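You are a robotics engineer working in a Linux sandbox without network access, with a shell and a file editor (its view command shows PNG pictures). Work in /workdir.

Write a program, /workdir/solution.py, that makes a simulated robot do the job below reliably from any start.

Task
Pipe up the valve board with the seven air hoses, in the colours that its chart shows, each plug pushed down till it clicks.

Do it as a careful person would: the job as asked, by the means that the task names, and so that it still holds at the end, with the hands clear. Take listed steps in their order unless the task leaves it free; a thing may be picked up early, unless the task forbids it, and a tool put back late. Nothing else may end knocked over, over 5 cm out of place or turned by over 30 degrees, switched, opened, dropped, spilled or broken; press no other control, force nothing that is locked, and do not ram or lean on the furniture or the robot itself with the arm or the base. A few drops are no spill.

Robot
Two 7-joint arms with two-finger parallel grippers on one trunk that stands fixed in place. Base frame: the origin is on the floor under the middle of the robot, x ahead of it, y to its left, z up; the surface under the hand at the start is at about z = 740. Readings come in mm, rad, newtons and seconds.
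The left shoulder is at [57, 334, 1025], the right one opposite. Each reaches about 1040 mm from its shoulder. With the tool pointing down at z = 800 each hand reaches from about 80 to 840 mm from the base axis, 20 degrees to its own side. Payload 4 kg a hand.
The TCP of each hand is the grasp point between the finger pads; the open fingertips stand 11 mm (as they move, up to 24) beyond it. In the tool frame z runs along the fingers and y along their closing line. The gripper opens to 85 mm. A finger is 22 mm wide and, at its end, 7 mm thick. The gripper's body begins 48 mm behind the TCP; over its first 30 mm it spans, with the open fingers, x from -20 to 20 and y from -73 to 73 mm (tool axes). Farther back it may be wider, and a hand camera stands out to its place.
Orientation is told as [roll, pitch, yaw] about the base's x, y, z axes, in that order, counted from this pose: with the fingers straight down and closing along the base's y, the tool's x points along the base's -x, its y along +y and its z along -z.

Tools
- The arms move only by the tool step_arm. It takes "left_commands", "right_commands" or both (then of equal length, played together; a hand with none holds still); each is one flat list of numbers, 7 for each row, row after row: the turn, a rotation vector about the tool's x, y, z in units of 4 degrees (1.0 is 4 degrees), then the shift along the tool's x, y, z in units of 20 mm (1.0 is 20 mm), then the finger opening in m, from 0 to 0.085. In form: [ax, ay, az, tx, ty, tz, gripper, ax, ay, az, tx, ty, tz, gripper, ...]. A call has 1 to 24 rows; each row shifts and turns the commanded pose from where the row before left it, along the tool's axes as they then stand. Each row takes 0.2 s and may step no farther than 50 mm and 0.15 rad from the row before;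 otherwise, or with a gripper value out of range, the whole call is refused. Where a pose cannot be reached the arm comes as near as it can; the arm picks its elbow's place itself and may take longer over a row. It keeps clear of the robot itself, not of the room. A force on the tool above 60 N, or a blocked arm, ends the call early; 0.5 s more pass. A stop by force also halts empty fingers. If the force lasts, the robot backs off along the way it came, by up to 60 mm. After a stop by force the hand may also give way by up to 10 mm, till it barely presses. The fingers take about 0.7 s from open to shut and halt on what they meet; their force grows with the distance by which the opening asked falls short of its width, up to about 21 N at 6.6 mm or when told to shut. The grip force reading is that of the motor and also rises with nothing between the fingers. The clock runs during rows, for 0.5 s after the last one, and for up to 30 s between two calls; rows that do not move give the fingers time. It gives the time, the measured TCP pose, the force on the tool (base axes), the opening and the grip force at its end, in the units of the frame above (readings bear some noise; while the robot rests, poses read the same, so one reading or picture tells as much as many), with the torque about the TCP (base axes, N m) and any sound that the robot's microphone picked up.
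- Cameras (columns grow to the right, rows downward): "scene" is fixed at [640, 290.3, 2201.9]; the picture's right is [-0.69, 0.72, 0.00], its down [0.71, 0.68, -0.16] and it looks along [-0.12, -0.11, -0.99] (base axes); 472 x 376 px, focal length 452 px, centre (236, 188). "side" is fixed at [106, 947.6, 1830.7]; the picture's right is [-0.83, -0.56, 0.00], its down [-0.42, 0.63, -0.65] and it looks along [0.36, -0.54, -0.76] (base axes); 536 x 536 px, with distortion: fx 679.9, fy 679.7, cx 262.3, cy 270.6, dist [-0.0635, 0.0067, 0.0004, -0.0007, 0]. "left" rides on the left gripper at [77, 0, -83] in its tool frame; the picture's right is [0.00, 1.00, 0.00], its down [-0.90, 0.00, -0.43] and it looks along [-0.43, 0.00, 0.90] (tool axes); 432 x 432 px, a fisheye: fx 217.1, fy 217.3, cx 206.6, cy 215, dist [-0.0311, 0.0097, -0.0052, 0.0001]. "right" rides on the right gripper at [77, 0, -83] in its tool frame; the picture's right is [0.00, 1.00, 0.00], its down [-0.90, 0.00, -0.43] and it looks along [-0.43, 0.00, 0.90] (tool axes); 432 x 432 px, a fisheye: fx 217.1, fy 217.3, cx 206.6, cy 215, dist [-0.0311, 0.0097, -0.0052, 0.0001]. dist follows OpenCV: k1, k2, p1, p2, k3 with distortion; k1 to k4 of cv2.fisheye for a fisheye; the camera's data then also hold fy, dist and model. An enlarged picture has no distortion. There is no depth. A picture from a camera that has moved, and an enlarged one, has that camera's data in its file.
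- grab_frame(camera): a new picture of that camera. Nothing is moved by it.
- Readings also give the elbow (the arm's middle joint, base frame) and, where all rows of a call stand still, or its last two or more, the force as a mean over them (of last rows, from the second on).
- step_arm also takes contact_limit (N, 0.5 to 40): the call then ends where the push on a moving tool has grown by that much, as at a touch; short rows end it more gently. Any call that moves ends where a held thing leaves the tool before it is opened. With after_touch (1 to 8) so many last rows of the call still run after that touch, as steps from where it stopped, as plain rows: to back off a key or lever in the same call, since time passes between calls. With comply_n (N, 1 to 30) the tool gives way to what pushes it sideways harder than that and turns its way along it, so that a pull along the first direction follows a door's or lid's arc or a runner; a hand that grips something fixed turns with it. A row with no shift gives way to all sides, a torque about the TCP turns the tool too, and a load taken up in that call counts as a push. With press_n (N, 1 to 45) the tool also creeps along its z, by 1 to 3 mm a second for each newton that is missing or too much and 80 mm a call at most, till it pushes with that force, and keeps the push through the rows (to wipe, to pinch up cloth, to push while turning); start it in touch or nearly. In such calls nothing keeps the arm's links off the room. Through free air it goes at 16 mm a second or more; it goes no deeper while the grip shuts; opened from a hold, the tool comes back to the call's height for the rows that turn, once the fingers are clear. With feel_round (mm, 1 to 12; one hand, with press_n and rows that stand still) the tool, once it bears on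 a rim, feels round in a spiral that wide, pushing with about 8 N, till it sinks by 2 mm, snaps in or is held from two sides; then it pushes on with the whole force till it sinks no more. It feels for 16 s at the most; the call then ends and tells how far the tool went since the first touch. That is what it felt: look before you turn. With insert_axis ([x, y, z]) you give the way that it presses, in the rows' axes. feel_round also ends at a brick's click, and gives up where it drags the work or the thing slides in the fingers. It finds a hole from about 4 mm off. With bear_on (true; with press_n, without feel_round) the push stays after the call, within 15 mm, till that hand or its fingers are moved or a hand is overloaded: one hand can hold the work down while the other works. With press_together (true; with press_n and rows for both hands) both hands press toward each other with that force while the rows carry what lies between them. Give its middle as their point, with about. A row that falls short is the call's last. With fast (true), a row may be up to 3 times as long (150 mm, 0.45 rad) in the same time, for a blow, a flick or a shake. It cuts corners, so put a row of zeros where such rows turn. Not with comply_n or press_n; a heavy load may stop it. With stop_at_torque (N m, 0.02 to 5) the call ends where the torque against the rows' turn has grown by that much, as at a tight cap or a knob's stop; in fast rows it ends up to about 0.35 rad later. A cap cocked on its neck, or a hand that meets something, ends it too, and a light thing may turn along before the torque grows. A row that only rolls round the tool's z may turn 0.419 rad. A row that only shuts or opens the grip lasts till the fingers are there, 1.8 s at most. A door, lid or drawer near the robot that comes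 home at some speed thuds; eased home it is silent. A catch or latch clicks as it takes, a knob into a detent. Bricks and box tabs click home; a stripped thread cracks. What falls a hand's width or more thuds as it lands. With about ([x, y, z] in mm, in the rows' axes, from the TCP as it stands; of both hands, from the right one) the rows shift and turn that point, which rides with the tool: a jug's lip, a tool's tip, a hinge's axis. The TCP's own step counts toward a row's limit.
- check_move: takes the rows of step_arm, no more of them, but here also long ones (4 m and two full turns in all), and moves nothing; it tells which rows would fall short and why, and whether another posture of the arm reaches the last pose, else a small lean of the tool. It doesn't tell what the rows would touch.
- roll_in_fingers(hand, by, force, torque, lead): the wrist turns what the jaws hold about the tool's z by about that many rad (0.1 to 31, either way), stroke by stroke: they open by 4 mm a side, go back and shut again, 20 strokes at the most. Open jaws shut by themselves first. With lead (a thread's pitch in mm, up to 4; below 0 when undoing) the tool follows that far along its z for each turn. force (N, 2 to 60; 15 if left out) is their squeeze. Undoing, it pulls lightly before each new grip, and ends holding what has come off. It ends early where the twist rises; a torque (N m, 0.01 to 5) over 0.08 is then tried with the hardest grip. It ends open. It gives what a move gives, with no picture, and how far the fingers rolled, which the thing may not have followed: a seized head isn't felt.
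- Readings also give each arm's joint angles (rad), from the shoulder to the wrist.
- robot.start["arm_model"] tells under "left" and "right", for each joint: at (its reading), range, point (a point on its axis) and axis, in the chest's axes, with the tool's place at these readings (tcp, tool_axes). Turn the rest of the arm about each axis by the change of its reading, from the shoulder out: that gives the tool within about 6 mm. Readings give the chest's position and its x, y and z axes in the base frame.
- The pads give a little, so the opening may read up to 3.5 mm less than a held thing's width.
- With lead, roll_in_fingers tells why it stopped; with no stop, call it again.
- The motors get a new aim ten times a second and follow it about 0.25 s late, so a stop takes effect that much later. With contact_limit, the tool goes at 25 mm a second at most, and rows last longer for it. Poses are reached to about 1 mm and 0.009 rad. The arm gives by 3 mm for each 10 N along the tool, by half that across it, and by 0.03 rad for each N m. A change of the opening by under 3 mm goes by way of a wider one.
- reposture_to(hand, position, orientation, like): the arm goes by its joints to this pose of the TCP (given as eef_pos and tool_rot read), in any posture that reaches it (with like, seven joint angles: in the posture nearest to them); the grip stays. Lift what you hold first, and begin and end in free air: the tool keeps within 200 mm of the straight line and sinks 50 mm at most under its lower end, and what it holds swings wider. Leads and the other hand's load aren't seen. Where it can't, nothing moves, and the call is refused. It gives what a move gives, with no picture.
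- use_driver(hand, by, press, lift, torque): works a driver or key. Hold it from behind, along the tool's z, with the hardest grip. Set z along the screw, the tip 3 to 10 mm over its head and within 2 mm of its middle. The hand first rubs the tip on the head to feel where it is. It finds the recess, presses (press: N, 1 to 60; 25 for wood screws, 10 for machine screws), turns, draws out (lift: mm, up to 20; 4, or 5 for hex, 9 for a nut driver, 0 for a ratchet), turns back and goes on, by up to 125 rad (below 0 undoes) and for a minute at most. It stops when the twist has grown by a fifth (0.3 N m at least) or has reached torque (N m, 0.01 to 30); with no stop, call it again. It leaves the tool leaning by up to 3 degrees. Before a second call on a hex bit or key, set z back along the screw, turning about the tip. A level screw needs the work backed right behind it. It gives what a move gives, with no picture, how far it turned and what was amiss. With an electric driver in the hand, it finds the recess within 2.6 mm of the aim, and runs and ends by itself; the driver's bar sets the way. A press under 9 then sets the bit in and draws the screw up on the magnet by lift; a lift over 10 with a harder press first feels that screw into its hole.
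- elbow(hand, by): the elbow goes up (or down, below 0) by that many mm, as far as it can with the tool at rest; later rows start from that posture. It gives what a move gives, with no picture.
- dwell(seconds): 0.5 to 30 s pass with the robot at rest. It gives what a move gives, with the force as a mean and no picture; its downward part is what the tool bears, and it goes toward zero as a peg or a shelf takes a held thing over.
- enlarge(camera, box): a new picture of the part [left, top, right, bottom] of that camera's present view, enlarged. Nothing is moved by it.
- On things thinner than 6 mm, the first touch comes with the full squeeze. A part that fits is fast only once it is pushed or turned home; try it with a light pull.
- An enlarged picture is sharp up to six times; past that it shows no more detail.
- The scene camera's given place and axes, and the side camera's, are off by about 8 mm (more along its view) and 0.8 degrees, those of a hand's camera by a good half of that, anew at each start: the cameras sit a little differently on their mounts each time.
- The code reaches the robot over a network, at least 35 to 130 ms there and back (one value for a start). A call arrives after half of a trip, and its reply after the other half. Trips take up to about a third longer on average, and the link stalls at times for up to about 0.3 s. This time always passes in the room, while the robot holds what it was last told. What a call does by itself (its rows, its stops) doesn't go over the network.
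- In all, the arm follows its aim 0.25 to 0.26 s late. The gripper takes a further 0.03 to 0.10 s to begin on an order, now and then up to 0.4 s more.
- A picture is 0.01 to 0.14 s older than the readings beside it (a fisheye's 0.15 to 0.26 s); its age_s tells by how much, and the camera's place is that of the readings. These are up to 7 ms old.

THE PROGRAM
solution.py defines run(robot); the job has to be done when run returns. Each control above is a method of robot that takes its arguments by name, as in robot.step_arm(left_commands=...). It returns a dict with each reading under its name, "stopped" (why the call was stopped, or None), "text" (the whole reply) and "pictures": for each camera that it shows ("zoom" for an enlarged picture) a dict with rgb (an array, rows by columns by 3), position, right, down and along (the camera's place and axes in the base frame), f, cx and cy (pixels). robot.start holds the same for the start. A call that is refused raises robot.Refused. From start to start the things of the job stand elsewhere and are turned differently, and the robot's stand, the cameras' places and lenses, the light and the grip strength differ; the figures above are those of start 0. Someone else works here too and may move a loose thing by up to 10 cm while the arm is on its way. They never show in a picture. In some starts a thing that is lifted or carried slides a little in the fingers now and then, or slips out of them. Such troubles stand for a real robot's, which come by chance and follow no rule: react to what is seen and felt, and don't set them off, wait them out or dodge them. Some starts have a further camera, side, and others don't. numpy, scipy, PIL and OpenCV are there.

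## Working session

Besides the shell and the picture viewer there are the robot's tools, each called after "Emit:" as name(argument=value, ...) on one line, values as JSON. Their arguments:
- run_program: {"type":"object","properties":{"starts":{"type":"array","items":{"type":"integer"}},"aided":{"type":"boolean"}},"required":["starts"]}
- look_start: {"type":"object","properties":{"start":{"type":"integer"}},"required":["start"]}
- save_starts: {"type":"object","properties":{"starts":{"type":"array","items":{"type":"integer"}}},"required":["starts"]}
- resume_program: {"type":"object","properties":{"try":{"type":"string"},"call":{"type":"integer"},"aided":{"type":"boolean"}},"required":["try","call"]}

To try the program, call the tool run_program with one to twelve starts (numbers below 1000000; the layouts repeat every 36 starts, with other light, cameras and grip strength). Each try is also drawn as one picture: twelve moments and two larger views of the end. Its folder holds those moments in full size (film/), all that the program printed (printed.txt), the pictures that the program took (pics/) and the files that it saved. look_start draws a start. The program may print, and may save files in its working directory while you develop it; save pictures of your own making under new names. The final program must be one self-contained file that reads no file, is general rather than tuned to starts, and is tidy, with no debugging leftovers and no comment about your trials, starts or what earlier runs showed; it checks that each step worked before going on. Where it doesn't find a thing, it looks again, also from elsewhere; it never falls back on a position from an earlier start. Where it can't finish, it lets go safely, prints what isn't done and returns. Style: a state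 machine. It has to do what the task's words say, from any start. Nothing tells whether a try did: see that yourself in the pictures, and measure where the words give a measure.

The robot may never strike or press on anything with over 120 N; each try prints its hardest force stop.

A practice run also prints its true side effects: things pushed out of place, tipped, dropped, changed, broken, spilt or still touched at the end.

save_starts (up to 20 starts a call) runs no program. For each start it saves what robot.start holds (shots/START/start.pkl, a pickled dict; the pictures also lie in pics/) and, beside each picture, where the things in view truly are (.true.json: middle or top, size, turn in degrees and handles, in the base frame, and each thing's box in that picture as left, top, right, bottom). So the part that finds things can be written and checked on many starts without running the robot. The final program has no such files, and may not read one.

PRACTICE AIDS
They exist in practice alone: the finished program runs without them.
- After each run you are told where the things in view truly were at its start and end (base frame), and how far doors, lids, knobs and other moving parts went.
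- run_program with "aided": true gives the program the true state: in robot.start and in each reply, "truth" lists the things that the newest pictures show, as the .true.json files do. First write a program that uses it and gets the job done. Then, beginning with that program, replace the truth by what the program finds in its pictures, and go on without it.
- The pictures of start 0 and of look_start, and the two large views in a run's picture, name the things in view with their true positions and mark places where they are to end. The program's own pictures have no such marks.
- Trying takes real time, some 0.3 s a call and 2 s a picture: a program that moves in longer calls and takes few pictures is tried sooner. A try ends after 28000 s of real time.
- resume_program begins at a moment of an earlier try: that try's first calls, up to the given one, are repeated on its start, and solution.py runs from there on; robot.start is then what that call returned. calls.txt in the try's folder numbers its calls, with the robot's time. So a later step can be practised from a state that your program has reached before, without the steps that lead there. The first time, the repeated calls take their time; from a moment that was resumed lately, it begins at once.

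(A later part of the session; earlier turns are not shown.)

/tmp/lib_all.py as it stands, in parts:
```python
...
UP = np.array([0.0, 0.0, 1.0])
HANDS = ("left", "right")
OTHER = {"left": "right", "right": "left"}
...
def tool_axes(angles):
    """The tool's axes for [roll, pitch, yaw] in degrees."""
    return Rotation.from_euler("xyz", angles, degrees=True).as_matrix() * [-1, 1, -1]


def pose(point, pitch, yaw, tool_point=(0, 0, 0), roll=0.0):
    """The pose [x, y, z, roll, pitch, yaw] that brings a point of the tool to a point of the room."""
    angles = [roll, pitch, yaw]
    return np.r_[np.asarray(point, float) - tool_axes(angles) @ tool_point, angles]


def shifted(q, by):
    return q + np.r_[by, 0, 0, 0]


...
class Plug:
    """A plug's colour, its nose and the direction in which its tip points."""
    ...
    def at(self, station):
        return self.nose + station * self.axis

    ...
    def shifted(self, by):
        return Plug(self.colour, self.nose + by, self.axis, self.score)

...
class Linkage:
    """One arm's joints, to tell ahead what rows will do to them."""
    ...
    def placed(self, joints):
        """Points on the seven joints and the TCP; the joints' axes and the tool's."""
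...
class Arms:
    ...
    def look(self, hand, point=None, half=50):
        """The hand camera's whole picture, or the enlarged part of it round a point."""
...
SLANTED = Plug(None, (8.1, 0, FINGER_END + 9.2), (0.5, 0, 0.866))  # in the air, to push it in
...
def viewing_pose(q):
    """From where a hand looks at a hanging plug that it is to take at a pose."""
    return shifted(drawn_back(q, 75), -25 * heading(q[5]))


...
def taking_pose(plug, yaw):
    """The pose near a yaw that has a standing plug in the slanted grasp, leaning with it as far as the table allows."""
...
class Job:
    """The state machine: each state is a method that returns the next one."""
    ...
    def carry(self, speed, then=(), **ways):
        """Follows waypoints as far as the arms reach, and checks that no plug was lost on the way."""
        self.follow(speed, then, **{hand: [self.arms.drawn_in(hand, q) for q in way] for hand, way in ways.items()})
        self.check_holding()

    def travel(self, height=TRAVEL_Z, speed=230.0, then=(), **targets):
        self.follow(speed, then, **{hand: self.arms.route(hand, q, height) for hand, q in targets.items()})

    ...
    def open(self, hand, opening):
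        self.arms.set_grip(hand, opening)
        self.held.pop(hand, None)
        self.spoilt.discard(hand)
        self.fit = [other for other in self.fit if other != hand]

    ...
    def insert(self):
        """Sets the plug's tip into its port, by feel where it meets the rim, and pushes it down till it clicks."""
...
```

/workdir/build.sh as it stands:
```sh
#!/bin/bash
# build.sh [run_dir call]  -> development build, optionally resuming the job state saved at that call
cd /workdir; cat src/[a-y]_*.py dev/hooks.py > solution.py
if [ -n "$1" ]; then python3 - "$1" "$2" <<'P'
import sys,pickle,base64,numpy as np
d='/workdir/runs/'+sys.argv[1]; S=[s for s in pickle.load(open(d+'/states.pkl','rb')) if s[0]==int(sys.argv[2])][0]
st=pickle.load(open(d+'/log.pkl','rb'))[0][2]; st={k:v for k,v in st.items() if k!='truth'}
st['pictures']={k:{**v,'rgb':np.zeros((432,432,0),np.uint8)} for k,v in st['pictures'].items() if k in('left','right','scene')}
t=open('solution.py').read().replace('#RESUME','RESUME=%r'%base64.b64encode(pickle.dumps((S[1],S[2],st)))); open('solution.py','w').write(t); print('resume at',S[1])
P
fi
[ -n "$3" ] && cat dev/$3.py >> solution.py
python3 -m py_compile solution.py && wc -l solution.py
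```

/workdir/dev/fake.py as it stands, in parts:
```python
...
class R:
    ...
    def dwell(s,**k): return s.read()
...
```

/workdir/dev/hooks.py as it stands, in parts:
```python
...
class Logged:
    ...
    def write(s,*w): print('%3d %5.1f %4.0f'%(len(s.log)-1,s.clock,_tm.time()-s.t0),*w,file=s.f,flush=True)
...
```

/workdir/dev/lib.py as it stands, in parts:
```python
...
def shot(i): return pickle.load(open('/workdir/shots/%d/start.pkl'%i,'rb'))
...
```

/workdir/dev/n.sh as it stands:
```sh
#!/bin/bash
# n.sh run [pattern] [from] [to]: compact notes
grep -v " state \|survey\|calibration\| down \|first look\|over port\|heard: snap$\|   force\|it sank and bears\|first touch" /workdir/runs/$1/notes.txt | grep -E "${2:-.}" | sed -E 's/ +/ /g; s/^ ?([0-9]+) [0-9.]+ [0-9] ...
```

```bash
cd /workdir; cat > dev/x5.py <<'E'

def _watch(self,n,hand,point,gap=0.0,pic=1):
    R=self.robot
    for i in range(n):
        if i%pic==0: self.arms.look(hand,point,90)
        if gap: R.dwell(seconds=gap)
        T=[t for t in R.truth if t['name'].endswith('hose plug') and t['centre'][2]>800]
        if T:
            t=min(T,key=lambda t:t['centre'][2]); R.write('W',np.array(t['centre']),t['tilt'])
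def _hang(self):
    arms,(holder,)=self.arms,self.held; taker=OTHER[holder]
    start=arms.aim[holder]
    top=pose([500,110,1270],-45,270)
    mid=np.r_[start[:2],1200,0,0,(start[5]+270)/2]
    self.carry(140,**{holder:[mid,np.r_[start[:2],1270,top[3:]],top]})
    exp=Plug('blue',[500,45,930],-UP)
    R=self.robot
    q=viewing_pose(taking_pose(exp,20))
    self.travel(**{taker:q})
    _watch(self,16,taker,exp.middle)
    _watch(self,8,taker,exp.middle,2.0)
    _watch(self,10,taker,exp.middle)
    self.carry(140,**{holder:[shifted(top,[0,30,0])]})
    _watch(self,16,taker,exp.middle)
    _watch(self,5,taker,exp.middle,0.5,10)
    raise SystemExit
Job.hang=_hang
E
./build.sh 029_start2 29 x5
```

```text
resume at decide
1721 solution.py
```

Emit:
resume_program(try="029_start2", call=29, aided=true)

```text
start 2: the program ran to its end; ended at 104 s after 70 calls; force stops 0; side effects: ah blue1 a is still touched; picture: runs/030_start2/film.png
truly, at the start (base frame, mm): red air hose middle [480.0, 415.0, 744.0]; red hose plug middle [425.0, 314.0, 746.0], turned 160.0 degrees; red hose plug middle [466.0, 305.0, 746.0], turned 161.0 degrees; blue air hose middle [532.0, 409.0, 744.0]; blue hose plug middle [514.0, 298.0, 746.0], turned -4.0 degrees; blue hose plug middle [551.0, 298.0, 746.0], turned -2.0 degrees; blue air hose middle [602.0, -318.0, 743.0]; blue hose plug middle [585.0, -205.0, 746.0], turned 178.0 degrees; blue hose plug middle [625.0, -207.0, 746.0], turned -2.0 degrees; blue air hose middle [777.0, 453.0, 743.0]; blue hose plug middle [713.0, 359.0, 746.0], turned 155.0 degrees; blue hose plug middle [750.0, 343.0, 746.0], turned -24.0 degrees; white air hose middle [476.0, -300.0, 743.0]; white hose plug middle [461.0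, -187.0, 746.0], turned 177.0 degrees; white hose plug middle [501.0, -189.0, 746.0], turned 177.0 degrees; white air hose middle [619.0, 425.0, 743.0]
truly, at the end (base frame, mm): red air hose middle [529.0, 351.0, 743.0]; red hose plug middle [424.0, 306.0, 747.0], turned 126.0 degrees; red hose plug middle [452.0, 267.0, 747.0], turned 125.0 degrees; blue air hose middle [506.0, 67.0, 1128.0]; blue hose plug middle [499.0, 128.0, 1254.0], turned 102.0 degrees; blue hose plug middle [493.0, 66.0, 930.0], turned -113.0 degrees; blue air hose middle [602.0, -318.0, 743.0]; blue hose plug middle [585.0, -205.0, 746.0], turned 178.0 degrees; blue hose plug middle [625.0, -207.0, 746.0], turned -2.0 degrees; blue air hose middle [777.0, 453.0, 743.0]; blue hose plug middle [713.0, 359.0, 746.0], turned 155.0 degrees; blue hose plug middle [750.0, 343.0, 746.0], turned -24.0 degrees; white air hose middle [476.0, -300.0, 743.0]; white hose plug middle [461.0, -187.0, 746.0], turned 177.0 degrees; white hose plug middle [501.0, -189.0, 746.0], turned 177.0 degrees; white air hose middle [619.0, 425.0, 743.0]
```

```bash
cd /workdir; grep " W " runs/030_start2/notes.txt | sed -E 's/ +/ /g' | awk '{print $1,$2,$5,$6,$7,$8,$9}' | paste - - - | cut -c1-170
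```

```text
6 69.1 [503. 48. 930.] 6 	7 69.1 [490. 26. 931.] 2 	8 69.1 [479. 11. 934.] 3 
9 69.1 [476. 11. 934.] 4 	10 69.1 [483. 25. 932.] 3 	11 69.1 [495. 45. 931.] 5 
12 69.1 [505. 59. 931.] 8 	13 69.1 [508. 59. 931.] 8 	14 69.1 [502. 44. 930.] 5 
15 69.1 [491. 26. 931.] 2 	16 69.1 [481. 12. 933.] 3 	17 69.1 [478. 13. 934.] 3 
18 69.1 [483. 27. 932.] 3 	19 69.1 [493. 45. 930.] 5 	20 69.1 [502. 58. 930.] 8 
21 69.1 [505. 57. 930.] 8 	23 74.1 [488. 16. 932.] 1 	25 76.9 [490. 47. 930.] 6 
27 79.6 [492. 37. 930.] 3 	29 82.4 [492. 37. 930.] 3 	31 85.2 [492. 37. 930.] 3 
33 87.9 [492. 37. 930.] 3 	35 90.7 [492. 37. 930.] 3 	37 93.5 [492. 37. 930.] 3 
38 93.5 [492. 37. 930.] 3 	39 93.5 [492. 37. 930.] 3 	40 93.5 [492. 37. 930.] 3 
41 93.5 [492. 37. 930.] 3 	42 93.5 [492. 37. 930.] 3 	43 93.5 [492. 37. 930.] 3 
44 93.5 [492. 37. 930.] 3 	45 93.5 [492. 37. 930.] 3 	46 93.5 [492. 37. 930.] 3 
47 93.5 [492. 37. 930.] 3 	49 95.9 [494. 91. 930.] 8 	50 95.9 [494. 91. 930.] 8 
51 95.9 [494. 78. 930.] 5 	52 95.9 [493. 59. 930.] 2 	53 95.9 [493. 42. 932.] 1 
54 95.9 [493. 41. 933.] 2 	55 95.9 [493. 52. 931.] 1 	56 95.9 [493. 71. 930.] 4 
57 95.9 [493. 87. 930.] 7 	58 95.9 [493. 90. 930.] 8 	59 95.9 [493. 80. 930.] 6 
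60 95.9 [493. 62. 930.] 3 	61 95.9 [493. 48. 932.] 1 	62 95.9 [493. 42. 933.] 1 
63 95.9 [493. 51. 932.] 1 	64 95.9 [494. 68. 930.] 4 	66 99.4 [494. 81. 930.] 6 
67 100.5 [494. 78. 930.] 6 	68 101.7 [494. 76. 930.] 5 	69 102.8 [494. 69. 930.] 4 
70 103.9 [493. 66. 930.] 3 		
```

```bash
cd /workdir; python3 - <<'E'
import pickle,numpy as np,glob
np.set_printoptions(linewidth=200,suppress=True,precision=2)
c=0
for f in sorted(glob.glob('runs/02[3-9]_start*/log.pkl')):
    log=pickle.load(open(f,'rb')); last=log[0][2]
    for n,(name,k,r) in enumerate(log):
        if name=='reposture_to':
            h=k['hand']; d=np.array(r[h+'_joint angles'])-last[h+'_joint angles']
            if np.abs(d).max()>0.9 or c<4:
                c+=1
                if c<22: print(f[5:16],n,h,round(r['clock']-last['clock'],1),d,'off like',np.abs(np.array(r[h+'_joint angles'])-k['like']).max().round(2),'err',(np.array(r[h+'_eef_pos'])-k['position']).round(1))
        if 'left_eef_pos' in r: last=r
print(log[0][2]['arm_model']['right']['range'])
E
cat dev/fake.py
```

```text
024_start13 1 right 3.8 [ 0.38 -0.05  0.54  0.01 -0.17 -0.01 -0.89] off like 0.27 err [-0.4  0.3  0.1]
024_start13 32 right 1.9 [-0.24  0.03 -0.37 -0.01  0.19  0.01 -0.17] off like 0.01 err [ 0.  -0.5 -0.3]
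024_start2/ 1 right 3.3 [ 0.45 -0.12  0.8   0.02 -0.39 -0.06 -0.73] off like 0.16 err [-0.5  0.   0.5]
024_start2/ 63 left 2.4 [-0.19  0.04 -0.26 -0.02  0.43 -0.04 -0.41] off like 0.06 err [-0.2  0.4 -0.2]
024_start2/ 64 left 4.0 [-0.41  0.29 -0.66 -0.06  1.08  0.25 -0.84] off like 0.3 err [-0.2  0.3  0.2]
024_start2/ 88 left 5.1 [ 0.63 -0.5   1.62  0.03 -1.13 -0.46  0.78] off like 0.16 err [-0.4 -0.4 -0.2]
027_start31 1 right 3.8 [ 0.6  -0.23  1.02  0.02 -0.45 -0.11 -0.63] off like 0.18 err [-0.4  0.3  0.1]
027_start33 1 right 4.5 [ 0.71 -0.35  1.27  0.02 -0.54 -0.16 -0.5 ] off like 0.27 err [-0.4 -0.1  0. ]
028_start24 1 right 3.9 [ 0.62 -0.28  1.06  0.02 -0.49 -0.14 -0.58] off like 0.21 err [-0.3 -0.3  0.1]
028_start26 1 left 15.1 [-0.67 -0.14 -1.12 -0.03  0.46 -0.1   4.82] off like 0.22 err [0.1 0.6 0.2]
028_start31 1 right 3.8 [ 0.59 -0.23  1.02  0.02 -0.46 -0.11 -0.63] off like 0.18 err [ 0.3 -0.3  0.7]
029_start1/ 1 left 14.7 [-1.02 -0.21 -1.51 -0.03  0.45 -0.1   4.73] off like 0.28 err [-0.3 -0.3  0.3]
029_start13 383 right 5.8 [-1.99 -0.01 -1.71 -0.03 -0.54  0.09  0.48] off like 0.09 err [0.  0.  0.1]
029_start18 1 left 7.1 [-2.33  0.97 -1.61 -0.03 -0.69 -0.28 -0.36] off like 0.26 err [ 0.2  0.2 -0.3]
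029_start26 1 left 15.0 [-0.69 -0.14 -1.15 -0.03  0.47 -0.09  4.8 ] off like 0.23 err [-0.3 -0.1  0. ]
029_start7/ 156 left 3.8 [-0.76  0.17 -0.99 -0.03  0.22 -0.11 -0.26] off like 0.08 err [ 0.4  0.2 -0.3]
[[-3.05433, 3.05433], [-2.19911, 2.19911], [-3.05433, 3.05433], [0.03491, 2.53073], [-3.05433, 3.05433], [-2.04204, 2.04204], [-3.05433, 3.05433]]
# kinematic dry run of the whole job with made-up perception: reports reach/joint/wall/gap problems
from lib import *
import sys
Plug.__repr__=lambda p:'<%s az%.0f>'%(p.nose.round(),azimuth(p.axis))
B=pickle.load(open('/workdir/dev/boards.pkl','rb'))
class R:
    Refused=KeyError
    def __init__(s,st):
        s.start=shot(st); s.k={h:Linkage(s.start,h) for h in HANDS}; s.j={h:np.array(s.start[h+'_joint angles']) for h in HANDS}
        s.q={h:np.r_[s.start[h+'_eef_pos'],np.degrees(s.start[h+'_tool_rot'])] for h in HANDS}; s.t=0; s.bad={}; s.at={}; s.tag=''
    def read(s):
        r={'stopped':None,'text':'heard: snap','pictures':{}}
        for h in HANDS: r.update({h+'_eef_pos':s.q[h][:3],h+'_tool_rot':np.radians(s.q[h][3:]),h+'_joint angles':s.j[h],h+'_opening':12.8,h+'_wrist_force':np.zeros(3)})
        return r
    def flag(s,what,v):
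        if v>s.bad.get((s.tag,what),0): s.at[(s.tag,what)]=[s.q[h].round() for h in HANDS]+[s.k[h].placed(s.j[h])[0][3].round() for h in HANDS]
        s.bad[(s.tag,what)]=max(s.bad.get((s.tag,what),0),round(v))
    def step_arm(s,**k):
        rows={h:np.reshape(k[h+'_commands'],(-1,7)) for h in HANDS if h+'_commands' in k}
        for i in range(len(next(iter(rows.values())))):
            for h,r in rows.items():
                A=tool_axes(s.q[h][3:]); p=s.q[h][:3]+A@r[i,3:6]*20; A=A@turn(r[i,:3]*4*DEG)
                assert length(r[i,3:6])*20<=50 and length(r[i,:3])*4*DEG<=.15,(s.tag,r[i])
                s.q[h]=np.r_[p,Rotation.from_matrix(A*[-1,1,-1]).as_euler('xyz',degrees=True)]; s.j[h]=s.k[h].follow(s.j[h],s.q[h])
                P=s.k[h].placed(s.j[h])[0]; L=s.k[h].limits; over=np.maximum(L[:,0]-s.j[h],s.j[h]-L[:,1])
                if over.max()>0: s.flag(h[0]+'j%d'%(over.argmax()+1),over.max()/DEG)
                if length(P[7]-p)>3: s.flag(h[0]+'reach',length(P[7]-p))
                if P[3,1]<s.job.board.origin[1]+WALL_Y+85: s.flag('wall',s.job.board.origin[1]+WALL_Y+85-P[3,1])
                if s.job.planner.room(s.q[h])<0 and not s.tag.endswith(('insert','release')): s.flag(h[0]+'room',-s.job.planner.room(s.q[h]))
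            g=hands_gap(*s.q.values())
            if g<15: s.flag('hands',15-g)
            a,b=[np.vstack([np.linspace(P[1],P[3],8),np.linspace(P[3],P[5],8),np.linspace(P[5],P[5]+.6*(P[7]-P[5]),5)]) for P in (s.k[h].placed(s.j[h])[0] for h in HANDS)]
            g=np.linalg.norm(a[:,None]-b,axis=2).min()
            if g<135: s.flag("arms",135-g)
            J=s.job
            if len(J.held)==2:
                e=[J.held[h].from_tool(s.q[h]).at(-60) for h in HANDS]
                if length(e[0]-e[1])>318: s.flag('taut',length(e[0]-e[1]))
            if len(J.held)==1 and J.arms.grip[OTHER[next(iter(J.held))]]>0 and s.tag.endswith('take'):
                h=next(iter(J.held)); d=dangling(J.held[h],s.q[h]); line=d.nose+UP*np.arange(40,300,10)[:,None]
                g=(np.linalg.norm(line[:,None]-hand_balls(s.q[OTHER[h]])[2:],axis=2)-HAND_BALLS[2:,3]).min()
                if g<0: s.flag('hose',-g)
            s.t+=.2
        s.t+=.6; return s.read()
    def reposture_to(s,hand,position,orientation,like):
        s.q[hand]=np.r_[position,np.degrees(orientation)]; s.j[hand]=np.array(like); s.t+=1.5; s.nrep=getattr(s,'nrep',0)+1
        for _ in range(5): s.j[hand]=s.k[hand].follow(s.j[hand],s.q[hand])
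        return s.read()
    def dwell(s,**k): return s.read()
    grab_frame=dwell
class V: position=np.array([0,0,1000.])
def same(views,p,**k):
    p=p[0] if isinstance(p,list) else p
    return Plug(p.colour,p.nose,p.axis,1.0)
import lib
lib.fit_plug=lib.best_fit=lib.find_hanging=same
lib.fit_taken=lambda v,p,q:same(0,p.to_tool(q)); lib.fit_carried=lambda v,p:p
def true_plugs(st):
    H={}
    for f in glob.glob('/workdir/shots/%d/pics/*.true.json'%st):
        T=json.load(open(f)); T=T if isinstance(T,list) else T.get('things',T)
        for t in T:
            if 'hose plug' in t['name']:
                a=heading(t['yaw']+90); a*=-np.sign(a[1]*(t['centre'][1]-B[st][1])); H[tuple(t['centre'])]=Plug(t['name'].split()[0],t['centre']+11.5*a,a,1)
    P=list(H.values()); b=Board(*B[st]); rg=np.random.default_rng(st)
    for c,side,n in (('blue',1,2),('blue',-1,1),('white',1,1),('white',-1,2),('red',1,1)):
        Q=[p for p in P if p.colour==c and side*(p.nose[1]-B[st][1])>0]; P=[p for p in P if p not in Q]
        Q=[p for i,p in enumerate(Q) if all(length(p.nose-o.nose)>5 for o in Q[:i])]
        while len(Q)<2*n:
            x=rg.uniform(-260,30); Q+=[Plug(c,b.to_base([x+d,side*250,746.5]),heading(-side*90+rg.uniform(-12,12)),1) for d in (0,40)]
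        P+=Q
    return P
def dry(st,verbose=False):
    r=R(st); j=r.job=Job(r); P=true_plugs(st); j.arms.look=lambda *a,**k:V; j.clutter=lambda *a:0
    def survey(h):
        j.planner.chart_edge={1:130,-1:130}
        Q=[p for p in P if SIDE[h]*(p.nose[1]-B[st][1])>0]
        if 'cross' in verbose and h==j.waiting()[0][3] and any(p.colour==j.waiting()[0][2] and p not in Q for p in P): Q=[]
        return V,[Hose([p,p],np.array([p.at(-s) for s in range(0,200,10)])) for p in Q]
    j.survey=survey; j.calibrate=j.decide; lib.find_board=lambda v:(Board(*B[st]),1)
    def note(*w):
        if w[0]=='state':
            r.tag=(j.ports[j.valve_hand] if j.ports else '')+' '+w[1]
            if w[1]=='pick':
                near=sorted([p for p in P if p.colour==j.plug.colour],key=lambda p:length(p.nose-j.plug.nose))[:2]
                if len(near)>1 and length(near[1].nose-j.plug.nose)>60: near=near[:1]
                for p in near: P.remove(p)
        elif w[0]=='TROUBLE' or verbose and w[0] in verbose: print('  ',r.tag,*w)
    j.note=note; t=time.time(); j.run(); print(st,np.round(B[st][:2]),'t%.0f cpu%.0f rep%d'%(r.t,time.time()-t,getattr(r,'nrep',0)),'; '.join('%s %s %d'%(*k,v) for k,v in r.bad.items())[:700])
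    if 'at' in verbose:
        for k,v in r.at.items():
            if r.bad[k]>9: print('    ',k,r.bad[k],*v)
if __name__=='__main__':
    np.set_printoptions(precision=0)
    for st in sys.argv[1].split(','): dry(int(st),sys.argv[2:])
```

```bash
cd /workdir; W=120 dev/n.sh 029_start18 "taker|line" 290 429 | awk '{print $1,$(NF-1),$NF}' | paste -sd' ' ; python3 - <<'E'
import pickle,cv2,numpy as np
ims=[]
for s in (2,13,15):
    log=pickle.load(open('runs/029_start%d/log.pkl'%s,'rb'))
    P=[r['pictures']['zoom']['rgb'] for n,k,r in log if n=='enlarge' and k['camera']=='scene']
    if P: ims+= [cv2.resize(P[-1],(500,500))]
cv2.imwrite('v/m.png',np.hstack(ims)[...,::-1])
E
```

```text
290 190. ] 301 tilt 1/3 305 tilt 1/2 317 190. ] 327 dip66 s0.40> 329 dip60 s0.33> 333 dip83 s0.24> 335 dip83 s0.23> 339 dip63 s0.32> 341 dip66 s0.24> 344 190. ] 355 tilt 43/29 357 tilt 43/32 361 tilt 43/37 363 tilt 43/27 367 dip65 s0.18> 369 dip67 s0.22> 373 190. ] 384 tilt 43/25 386 tilt 43/20 390 tilt 43/26 392 dip54 s0.25> 396 dip83 s0.19> 398 dip51 s0.20> 402 190. ] 413 tilt 43/25 415 tilt 43/39 419 dip70 s0.25> 421 dip70 s0.19> 425 tilt 44/39 427 tilt 43/32
```

View /workdir/v/m.png

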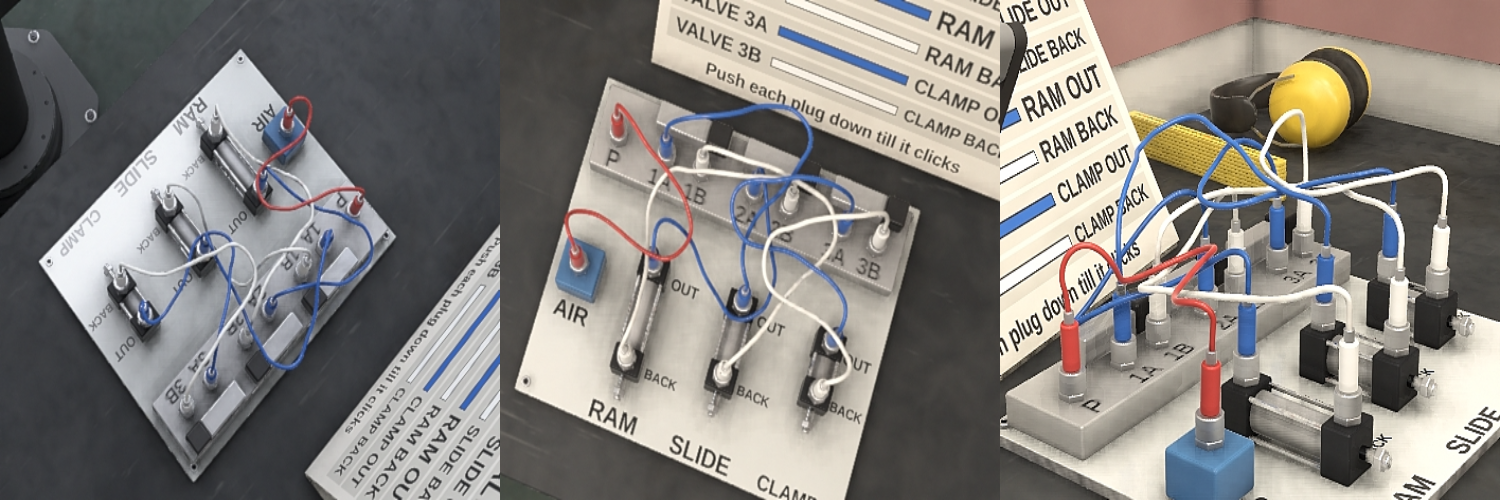

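```bash
cd /workdir; cat src/c_runs.py; sed -n 1,30p src/b_board.py; cat dev/ed.py; W=130 dev/n.sh 029_start2 . 625 660; cp -r src old/src_standing; cp dev/fake.py old/src_standing/fake.txt
```

```text
class Hose:
    """A loose hose as it lies: its plugs and its middle line from tip to tip."""

    def __init__(self, plugs, line):
        self.plugs = plugs
        self.colour = plugs[0].colour
        self.line = line
        self.weave = []  # where along the line it crosses another hose, whether it is the lower one there, and that hose

    def tangle(self, plug):
        """How often the hose changes between over and under another one, if it is lifted by a plug."""
        weave = sorted(self.weave, key=lambda crossing: crossing[0], reverse=plug is not self.plugs[0])
        under = [False] + [lower for _, lower, _ in weave]
        return sum(a != b for a, b in zip(under, under[1:]))

    def extra_tangle(self, plug):
        """How much more tangled the lift by a plug is than the best one for this hose or one that it crosses."""
        hoses = [self] + [other for _, _, other in self.weave]
        return self.tangle(plug) ** 2 - min(hose.tangle(end) for hose in hoses for end in hose.plugs) ** 2


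def ridge(view, tint, points, ways):
    """How much a tint shows a hose that runs through points in level directions."""
    across = np.cross(UP, ways)
    spots = np.array([points + along * ways + aside * across for along in (-1.5, 1.5) for aside in (0, -4.5, 4.5)])
    middle, left, right = view.sample(tint, view.project(spots)).reshape(2, 3, -1).mean(axis=0)
    return np.clip(middle - 0.7 * np.minimum(left, right) - 0.3 * np.maximum(left, right), -0.1, 0.4)


def trace_hose(view, tint, plug, others):
    """Follows the hose from a lying plug; gives its middle line, and the plug at its far end or None."""
    step, bends = 5.0, np.arange(-27, 27.1, 4.5) * DEG
    start = np.r_[plug.at(-BODY_LENGTH - FERRULE_LENGTH)[:2], TABLE_Z + 4]
    lines, angles, scores = start[None, None], np.array([azimuth(-plug.axis) * DEG]), np.zeros(1)
    ends = [(-np.inf, None, None)]
    for count in range(int(HOSE_LENGTH / step) + 3):
        parents, turned = np.repeat(np.arange(len(angles)), len(bends)), np.tile(bends, len(angles))
        angles = angles[parents] + turned
        ways = np.c_[np.cos(angles), np.sin(angles), np.zeros(len(angles))]
        points = lines[parents, -1] + step * ways
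        scores = scores[parents] + ridge(view, tint, points - step / 2 * ways, ways) - 0.5 * turned ** 2
        order = np.argsort(-scores)
        cells = np.round(np.c_[points[order, :2] / 1.5, angles[order] / (7 * DEG)]) @ [1e6, 1e3, 1]
        kept = order[np.sort(np.unique(cells, return_index=True)[1])[:500]]
        lines, angles, scores = np.concatenate([lines[parents[kept]], points[kept, None]], axis=1), angles[kept], scores[kept]
        for other in others if count * step > HOSE_LENGTH - 35 else ():
            misses = np.linalg.norm((lines[:, -1] - other.at(-BODY_LENGTH - FERRULE_LENGTH))[:, :2], axis=1)
            for i in np.flatnonzero((misses < 5) & (ways[kept] @ other.axis > 0.8))[:1]:
                ends.append((scores[i] / count, lines[i], other))
    score, line, other = max(ends, key=lambda end: end[0])
    return (line, other) if score > 0.6 * scores[0] / count else (lines[0], None)


def find_hoses(view, plugs):
    """Pairs lying plugs by the hoses between them."""
    tints = {colour: likeness(view.rgb, colour) for colour in COLOURS}
    plugs, hoses = sorted(plugs, key=lambda plug: -plug.score), []
    stations = np.arange(TIP_LENGTH, -BODY_LENGTH - 5, -5)
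    while plugs:
        plug = plugs.pop(0)
        line, mate = trace_hose(view, tints[plug.colour], plug, [other for other in plugs if other.colour == plug.colour])
        line = [*map(plug.at, stations), *line]
        if mate:
            plugs.remove(mate)
            line += map(mate.at, stations[::-1])
        hoses.append(Hose([plug, mate] if mate else [plug], np.array(line)))
    return hoses


def crossings(a, b):
    """The places along two lines, as pairs of indices, where they cross."""
    one, other = np.diff(a.line, axis=0)[:, None], np.diff(b.line, axis=0)[None]
    offset = b.line[None, :-1] - a.line[:-1, None]
    area = np.cross(one, other)[..., 2] + 1e-9
    s, t = np.cross(offset, other)[..., 2] / area, np.cross(offset, one)[..., 2] / area
    return np.argwhere((s >= 0) & (s < 1) & (t >= 0) & (t < 1))


def unbroken(view, hose, index):
    """Near a place along a hose: the least share of its colour that shows, which is small where another lies on it."""
    first = max(index - 2, 0)
    part = hose.line[first:index + 4]
    steps = np.arange(0, len(part) - 1, 0.1)
    points = np.column_stack([np.interp(steps, range(len(part)), column) for column in part.T])
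    across = unit(np.cross(UP, np.gradient(points, axis=0)))
    tint = cv2.GaussianBlur(likeness(view.rgb, hose.colour), (0, 0), 1.5)
    strip = view.sample(tint, view.project(points + np.arange(-4, 4.1, 0.5)[:, None, None] * across))
    best = strip[:, 0]
    for column in strip.T[1:]:
        best = np.minimum(np.maximum(np.maximum(np.r_[best[1:], 0], np.r_[0, best[:-1]]), best), column)
    return float(best.max() / max(np.median(strip.max(axis=0)), 0.1))


def find_board(views):
    """Rough place of the board, a light plate on a dark table with a blue block, and how well it matches."""
    cell = 4.0
    grid = level_grid((100, -700), (1200, 700), PLATE_Z, cell)
    light, blue, count = (np.zeros(grid.shape[:2], np.float32) for _ in range(3))
    for view in views:
        pixels = view.project(grid)
        seen = view.shows(pixels)
        grey = view.sample(view.rgb, pixels).min(axis=2).astype(np.float32)
        light += seen * np.clip((grey - 125) / 30, -1, 1)
        rgb = view.sample(view.rgb, view.project(grid + UP * 30)).astype(np.float32)
        blue += seen * np.clip((rgb[..., 2] - rgb[..., 0] - 20) / 30, 0, 1)
        count += seen
    light, blue = light / np.maximum(count, 1), blue / np.maximum(count, 1)
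    half = 80
    spots = level_grid((-half * cell,) * 2, ((half + 1) * cell,) * 2, 0, cell)
    best = (-np.inf, None)
    for yaw in np.arange(-30, 30.1, 2):
        x, y, _ = np.moveaxis(Board(0, 0, yaw).to_board(spots), 2, 0)
        depth = np.minimum(x - PLATE[0], np.minimum(y - PLATE[2], PLATE[3] - y))
        rim = (np.sign(depth) * (np.abs(depth) < 24) * (x < -20)).astype(np.float32)
        block = (np.hypot(x - PORTS["AIR"][0], y - PORTS["AIR"][1]) < 22).astype(np.float32)
        score = (cv2.filter2D(light, -1, rim / np.abs(rim).sum(), borderType=cv2.BORDER_CONSTANT)
                 + 0.3 * cv2.filter2D(blue, -1, block / block.sum(), borderType=cv2.BORDER_CONSTANT))
        i, j = np.unravel_index(score.argmax(), score.shape)
        if score[i, j] > best[0]:
            best = (float(score[i, j]), Board(*grid[i, j, :2], yaw))
    return best[1], best[0]
def sub(f,a,b,n=1):
    f='/workdir/src/'+f; t=open(f).read(); assert a in t,(f,a); open(f,'w').write(t.replace(a,b,n))
def between(f,a,b,new):
    f='/workdir/src/'+f; t=open(f).read(); i=t.index(a); j=t.index(b,i) if b else len(t); open(f,'w').write(t[:i]+new+t[j:])
625 in hand right taken <white [ 7.4 -0. 32.7] az0 dip-54 sl36 s0.69>
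629 in hand left 0.05 <white [ 7.2 -0. 33.5] az0 dip-56 sl34 s0.00>
630 in hand right -0.01 <white [ 7.4 -0. 32.7] az0 dip-54 sl36 s0.00>
633 entered 3B [-0.2 -0.7 7.4] [ 0.4 1.2 -0.9] True
634 pushed 3B [-0.2 -0.4 2.8] [-1. -2.8 18.8]
636 in hand right -0.02 <white [ 7.4 -0. 32.7] az0 dip-54 sl36 s0.00>
640 entered 3B [-0.4 -0.2 9.6] [-1.4 -0.8 0.1] True
641 felt 3B [-0.3 -0. 5.2]
642 pushed 3B [-0.2 0. 2.9] [-2.7 -2.3 20.9]
644 in hand right -0.02 <white [ 7.4 -0. 32.7] az0 dip-54 sl36 s0.00>
648 entered 3B [-0.3 -0.3 7.8] [ 0.9 0. -1.3] True
649 pushed 3B [-0.2 -0.3 3.2] [-0.9 1.8 17.9]
649 TROUBLE the plug did not click into 3B
650 line 3B right -260 -10 [-135.9 63.4 190. ]
653 in hand left 0.06 <white [ 7.2 -0. 33.5] az0 dip-56 sl34 s0.00>
654 in hand right -0.02 <white [ 7.4 -0. 32.7] az0 dip-54 sl36 s0.00>
657 entered 3B [-0. -0.6 8.8] [ 0.2 -0.1 -1.4] True
658 felt 3B [-0.1 -0.9 5.4]
659 pushed 3B [-0.2 -0.5 3.6] [-0.6 -1.6 20.8]
```

```bash
cd /workdir; ls old old/src_standing; wc -l src/*.py; W=130 dev/n.sh 029_start2 . 659 675; python3 - <<'E'
import sys; sys.path.insert(0,'dev')
from lib import *
s=shot(0)
for h in HANDS:
    k=Linkage(s,h); P,A=k.placed(np.zeros(7)); print(h); print(np.c_[P[:8],A[:8]].round(2)); print(A[7:].round(2))
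E
```

```text
old:
src_handover
src_standing
src_together

old/src_standing:
a_geometry.py
b_board.py
c_held.py
c_plugs.py
c_runs.py
d_arms.py
e_plan.py
f_job.py
fake.txt
  171 src/a_geometry.py
   78 src/b_board.py
   79 src/c_held.py
  238 src/c_plugs.py
   93 src/c_runs.py
  268 src/d_arms.py
  217 src/e_plan.py
  482 src/f_job.py
 1626 total
659 pushed 3B [-0.2 -0.5 3.6] [-0.6 -1.6 20.8]
661 in hand right -0.0 <white [ 7.4 -0. 32.7] az0 dip-54 sl36 s0.00>
665 entered 3B [ 0.1 -0.6 8.1] [ 0.5 0.1 -1. ] True
666 felt 3B [-0.7 0.2 4.6]
667 pushed 3B [-0.6 0.5 0.2] heard: snap [ 9.8 5.9 20.6]
673 cylinder CLAMP BACK -8 -8
left
[[  59.67  329.92  896.5     0.      0.     -1.  ]
 [  59.67  335.25 1024.9    -0.      1.     -0.  ]
 [  59.69  341.65 1235.32    0.     -0.      1.  ]
 [  59.67  335.21 1445.69   -0.      1.     -0.  ]
 [  59.73  328.87 1654.11    0.      0.      1.  ]
 [  59.82  328.71 1760.04   -0.      1.      0.  ]
 [  59.78  328.53 1927.44    0.     -0.      1.  ]
 [  59.72  328.52 2069.54   -1.     -0.      0.  ]]
[[-1. -0.  0.]
 [ 0. -1. -0.]
 [ 0. -0.  1.]]
right
[[  59.93 -330.08  896.5     0.      0.      1.  ]
 [  59.96 -335.49 1024.9    -0.      1.     -0.  ]
 [  59.96 -341.82 1235.24    0.      0.     -1.  ]
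 [  59.89 -335.48 1445.69   -0.      1.      0.  ]
 [  59.97 -329.07 1654.12   -0.      0.     -1.  ]
 [  59.96 -328.88 1760.08   -0.      1.      0.  ]
 [  59.98 -328.73 1927.48    0.      0.     -1.  ]
 [  60.06 -328.73 2069.58   -1.     -0.     -0.  ]]
[[-1. -0. -0.]
 [ 0. -1. -0.]
 [-0. -0.  1.]]
```

```bash
cd /workdir; python3 - <<'E'
import sys,re; sys.path.insert(0,'dev')
from lib import *
for s in (1,2):
    log=pickle.load(open('runs/029_start%d/log.pkl'%s,'rb'))
    for l in open('runs/029_start%d/notes.txt'%s):
        m=re.match(r' *(\d+) .* pushed (.*?) \[(.*?)\] (heard: snap)?',l)
        if not m: continue
        n=int(m[1]); k,r=log[n][1:]; h='left' if 'left_commands' in k else 'right'
        A=tool_axes(np.degrees(r[h+'_tool_rot'])); F=np.array(r[h+'_wrist_force'])@A; T=np.array(r[h+'_wrist_torque'])@A
        M=T-np.cross(SLANTED.at(4)/1000,F)
        print(s,n,m[2],m[3].split()[-1],'snap' if m[4] else 'JAM ','F',F.round(1),'M',M.round(2))
E
```

```text
1 75 2A -0.9 snap F [ -4.6  -0.9 -12.9] M [-0.01  0.09  0.01]
1 89 RAM OUT 0.6 snap F [-18.5  -4.6  -9.9] M [ 0.03  0.15 -0.02]
1 164 2B 3.5 JAM  F [ -4.7   2.4 -15. ] M [-0.02  0.01  0.01]
1 172 2B 4.7 JAM  F [ -8.8   0.3 -13.7] M [0.   0.06 0.  ]
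1 180 2B 4. JAM  F [ -7.4   0.5 -16.3] M [0.01 0.09 0.01]
1 189 2B 3.8 JAM  F [ -7.1   2.8 -15.1] M [0.01 0.03 0.01]
1 195 2B 5.3 JAM  F [ -7.4   2.3 -18.3] M [-0.01  0.01 -0.04]
1 202 2B 4. JAM  F [ -3.6   2.  -15.2] M [-0.03  0.01  0.03]
1 269 2B 4.1 JAM  F [ -3.8   2.1 -13.6] M [-0.06  0.09  0.02]
1 276 2B 3.9 JAM  F [ -6.4   1.4 -14.9] M [-0.04  0.08 -0.  ]
1 283 2B 4.7 JAM  F [ -5.1   2.7 -18.4] M [0.01 0.03 0.02]
2 74 2A -0.8 snap F [-10.   -3.3 -14.2] M [-0.03  0.2   0.01]
2 89 RAM OUT 5. JAM  F [ -9.7  -3.  -18.5] M [ 0.02 -0.03 -0.01]
2 96 RAM OUT 0.7 snap F [ -8.3  -2.7 -14.9] M [-0.01 -0.    0.01]
2 196 2B -0.4 snap F [ -8.8   0.9 -12.6] M [-0.    0.1  -0.02]
2 210 RAM BACK -1.1 snap F [-15.   -4.2 -21. ] M [-0.04  0.07  0.07]
2 277 1B -0.2 snap F [ -7.   -2.1 -17.2] M [0.01 0.02 0.01]
2 291 SLIDE BACK -0. snap F [ -9.3  -0.9 -14. ] M [0.02 0.12 0.01]
2 383 1A -0.6 snap F [ -7.1   0.1 -12.5] M [ 0.01  0.03 -0.02]
2 398 SLIDE OUT 0.3 snap F [ -6.9  -2.2 -15.2] M [-0.03 -0.04 -0.  ]
2 459 3A -0.2 snap F [ -9.2   0.7 -12.7] M [-0.03  0.18 -0.  ]
2 474 CLAMP OUT -1.5 snap F [-10.6   1.  -19.5] M [-0.01  0.1   0.02]
2 533 P -0.5 snap F [ -6.5  -2.2 -15.3] M [-0.08  0.02  0.04]
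2 548 AIR 0.8 snap F [ -8.5  -1.  -13.9] M [0.02 0.1  0.02]
2 634 3B 2.8 JAM  F [ -8.9  -0.3 -16.8] M [-0.03  0.06  0.03]
2 642 3B 2.9 JAM  F [-10.7   1.2 -18.3] M [ 0.02  0.1  -0.03]
2 649 3B 3.2 JAM  F [-11.9   1.2 -13.4] M [-0.    0.14  0.  ]
2 659 3B 3.6 JAM  F [-11.4   0.1 -17.5] M [-0.02  0.12 -0.02]
2 667 3B 0.2 snap F [-15.1 -12.4 -13.2] M [-0.07  0.14  0.07]
2 680 CLAMP BACK -0.9 snap F [ -9.   -6.3 -19.7] M [-0.02  0.03  0.02]
```

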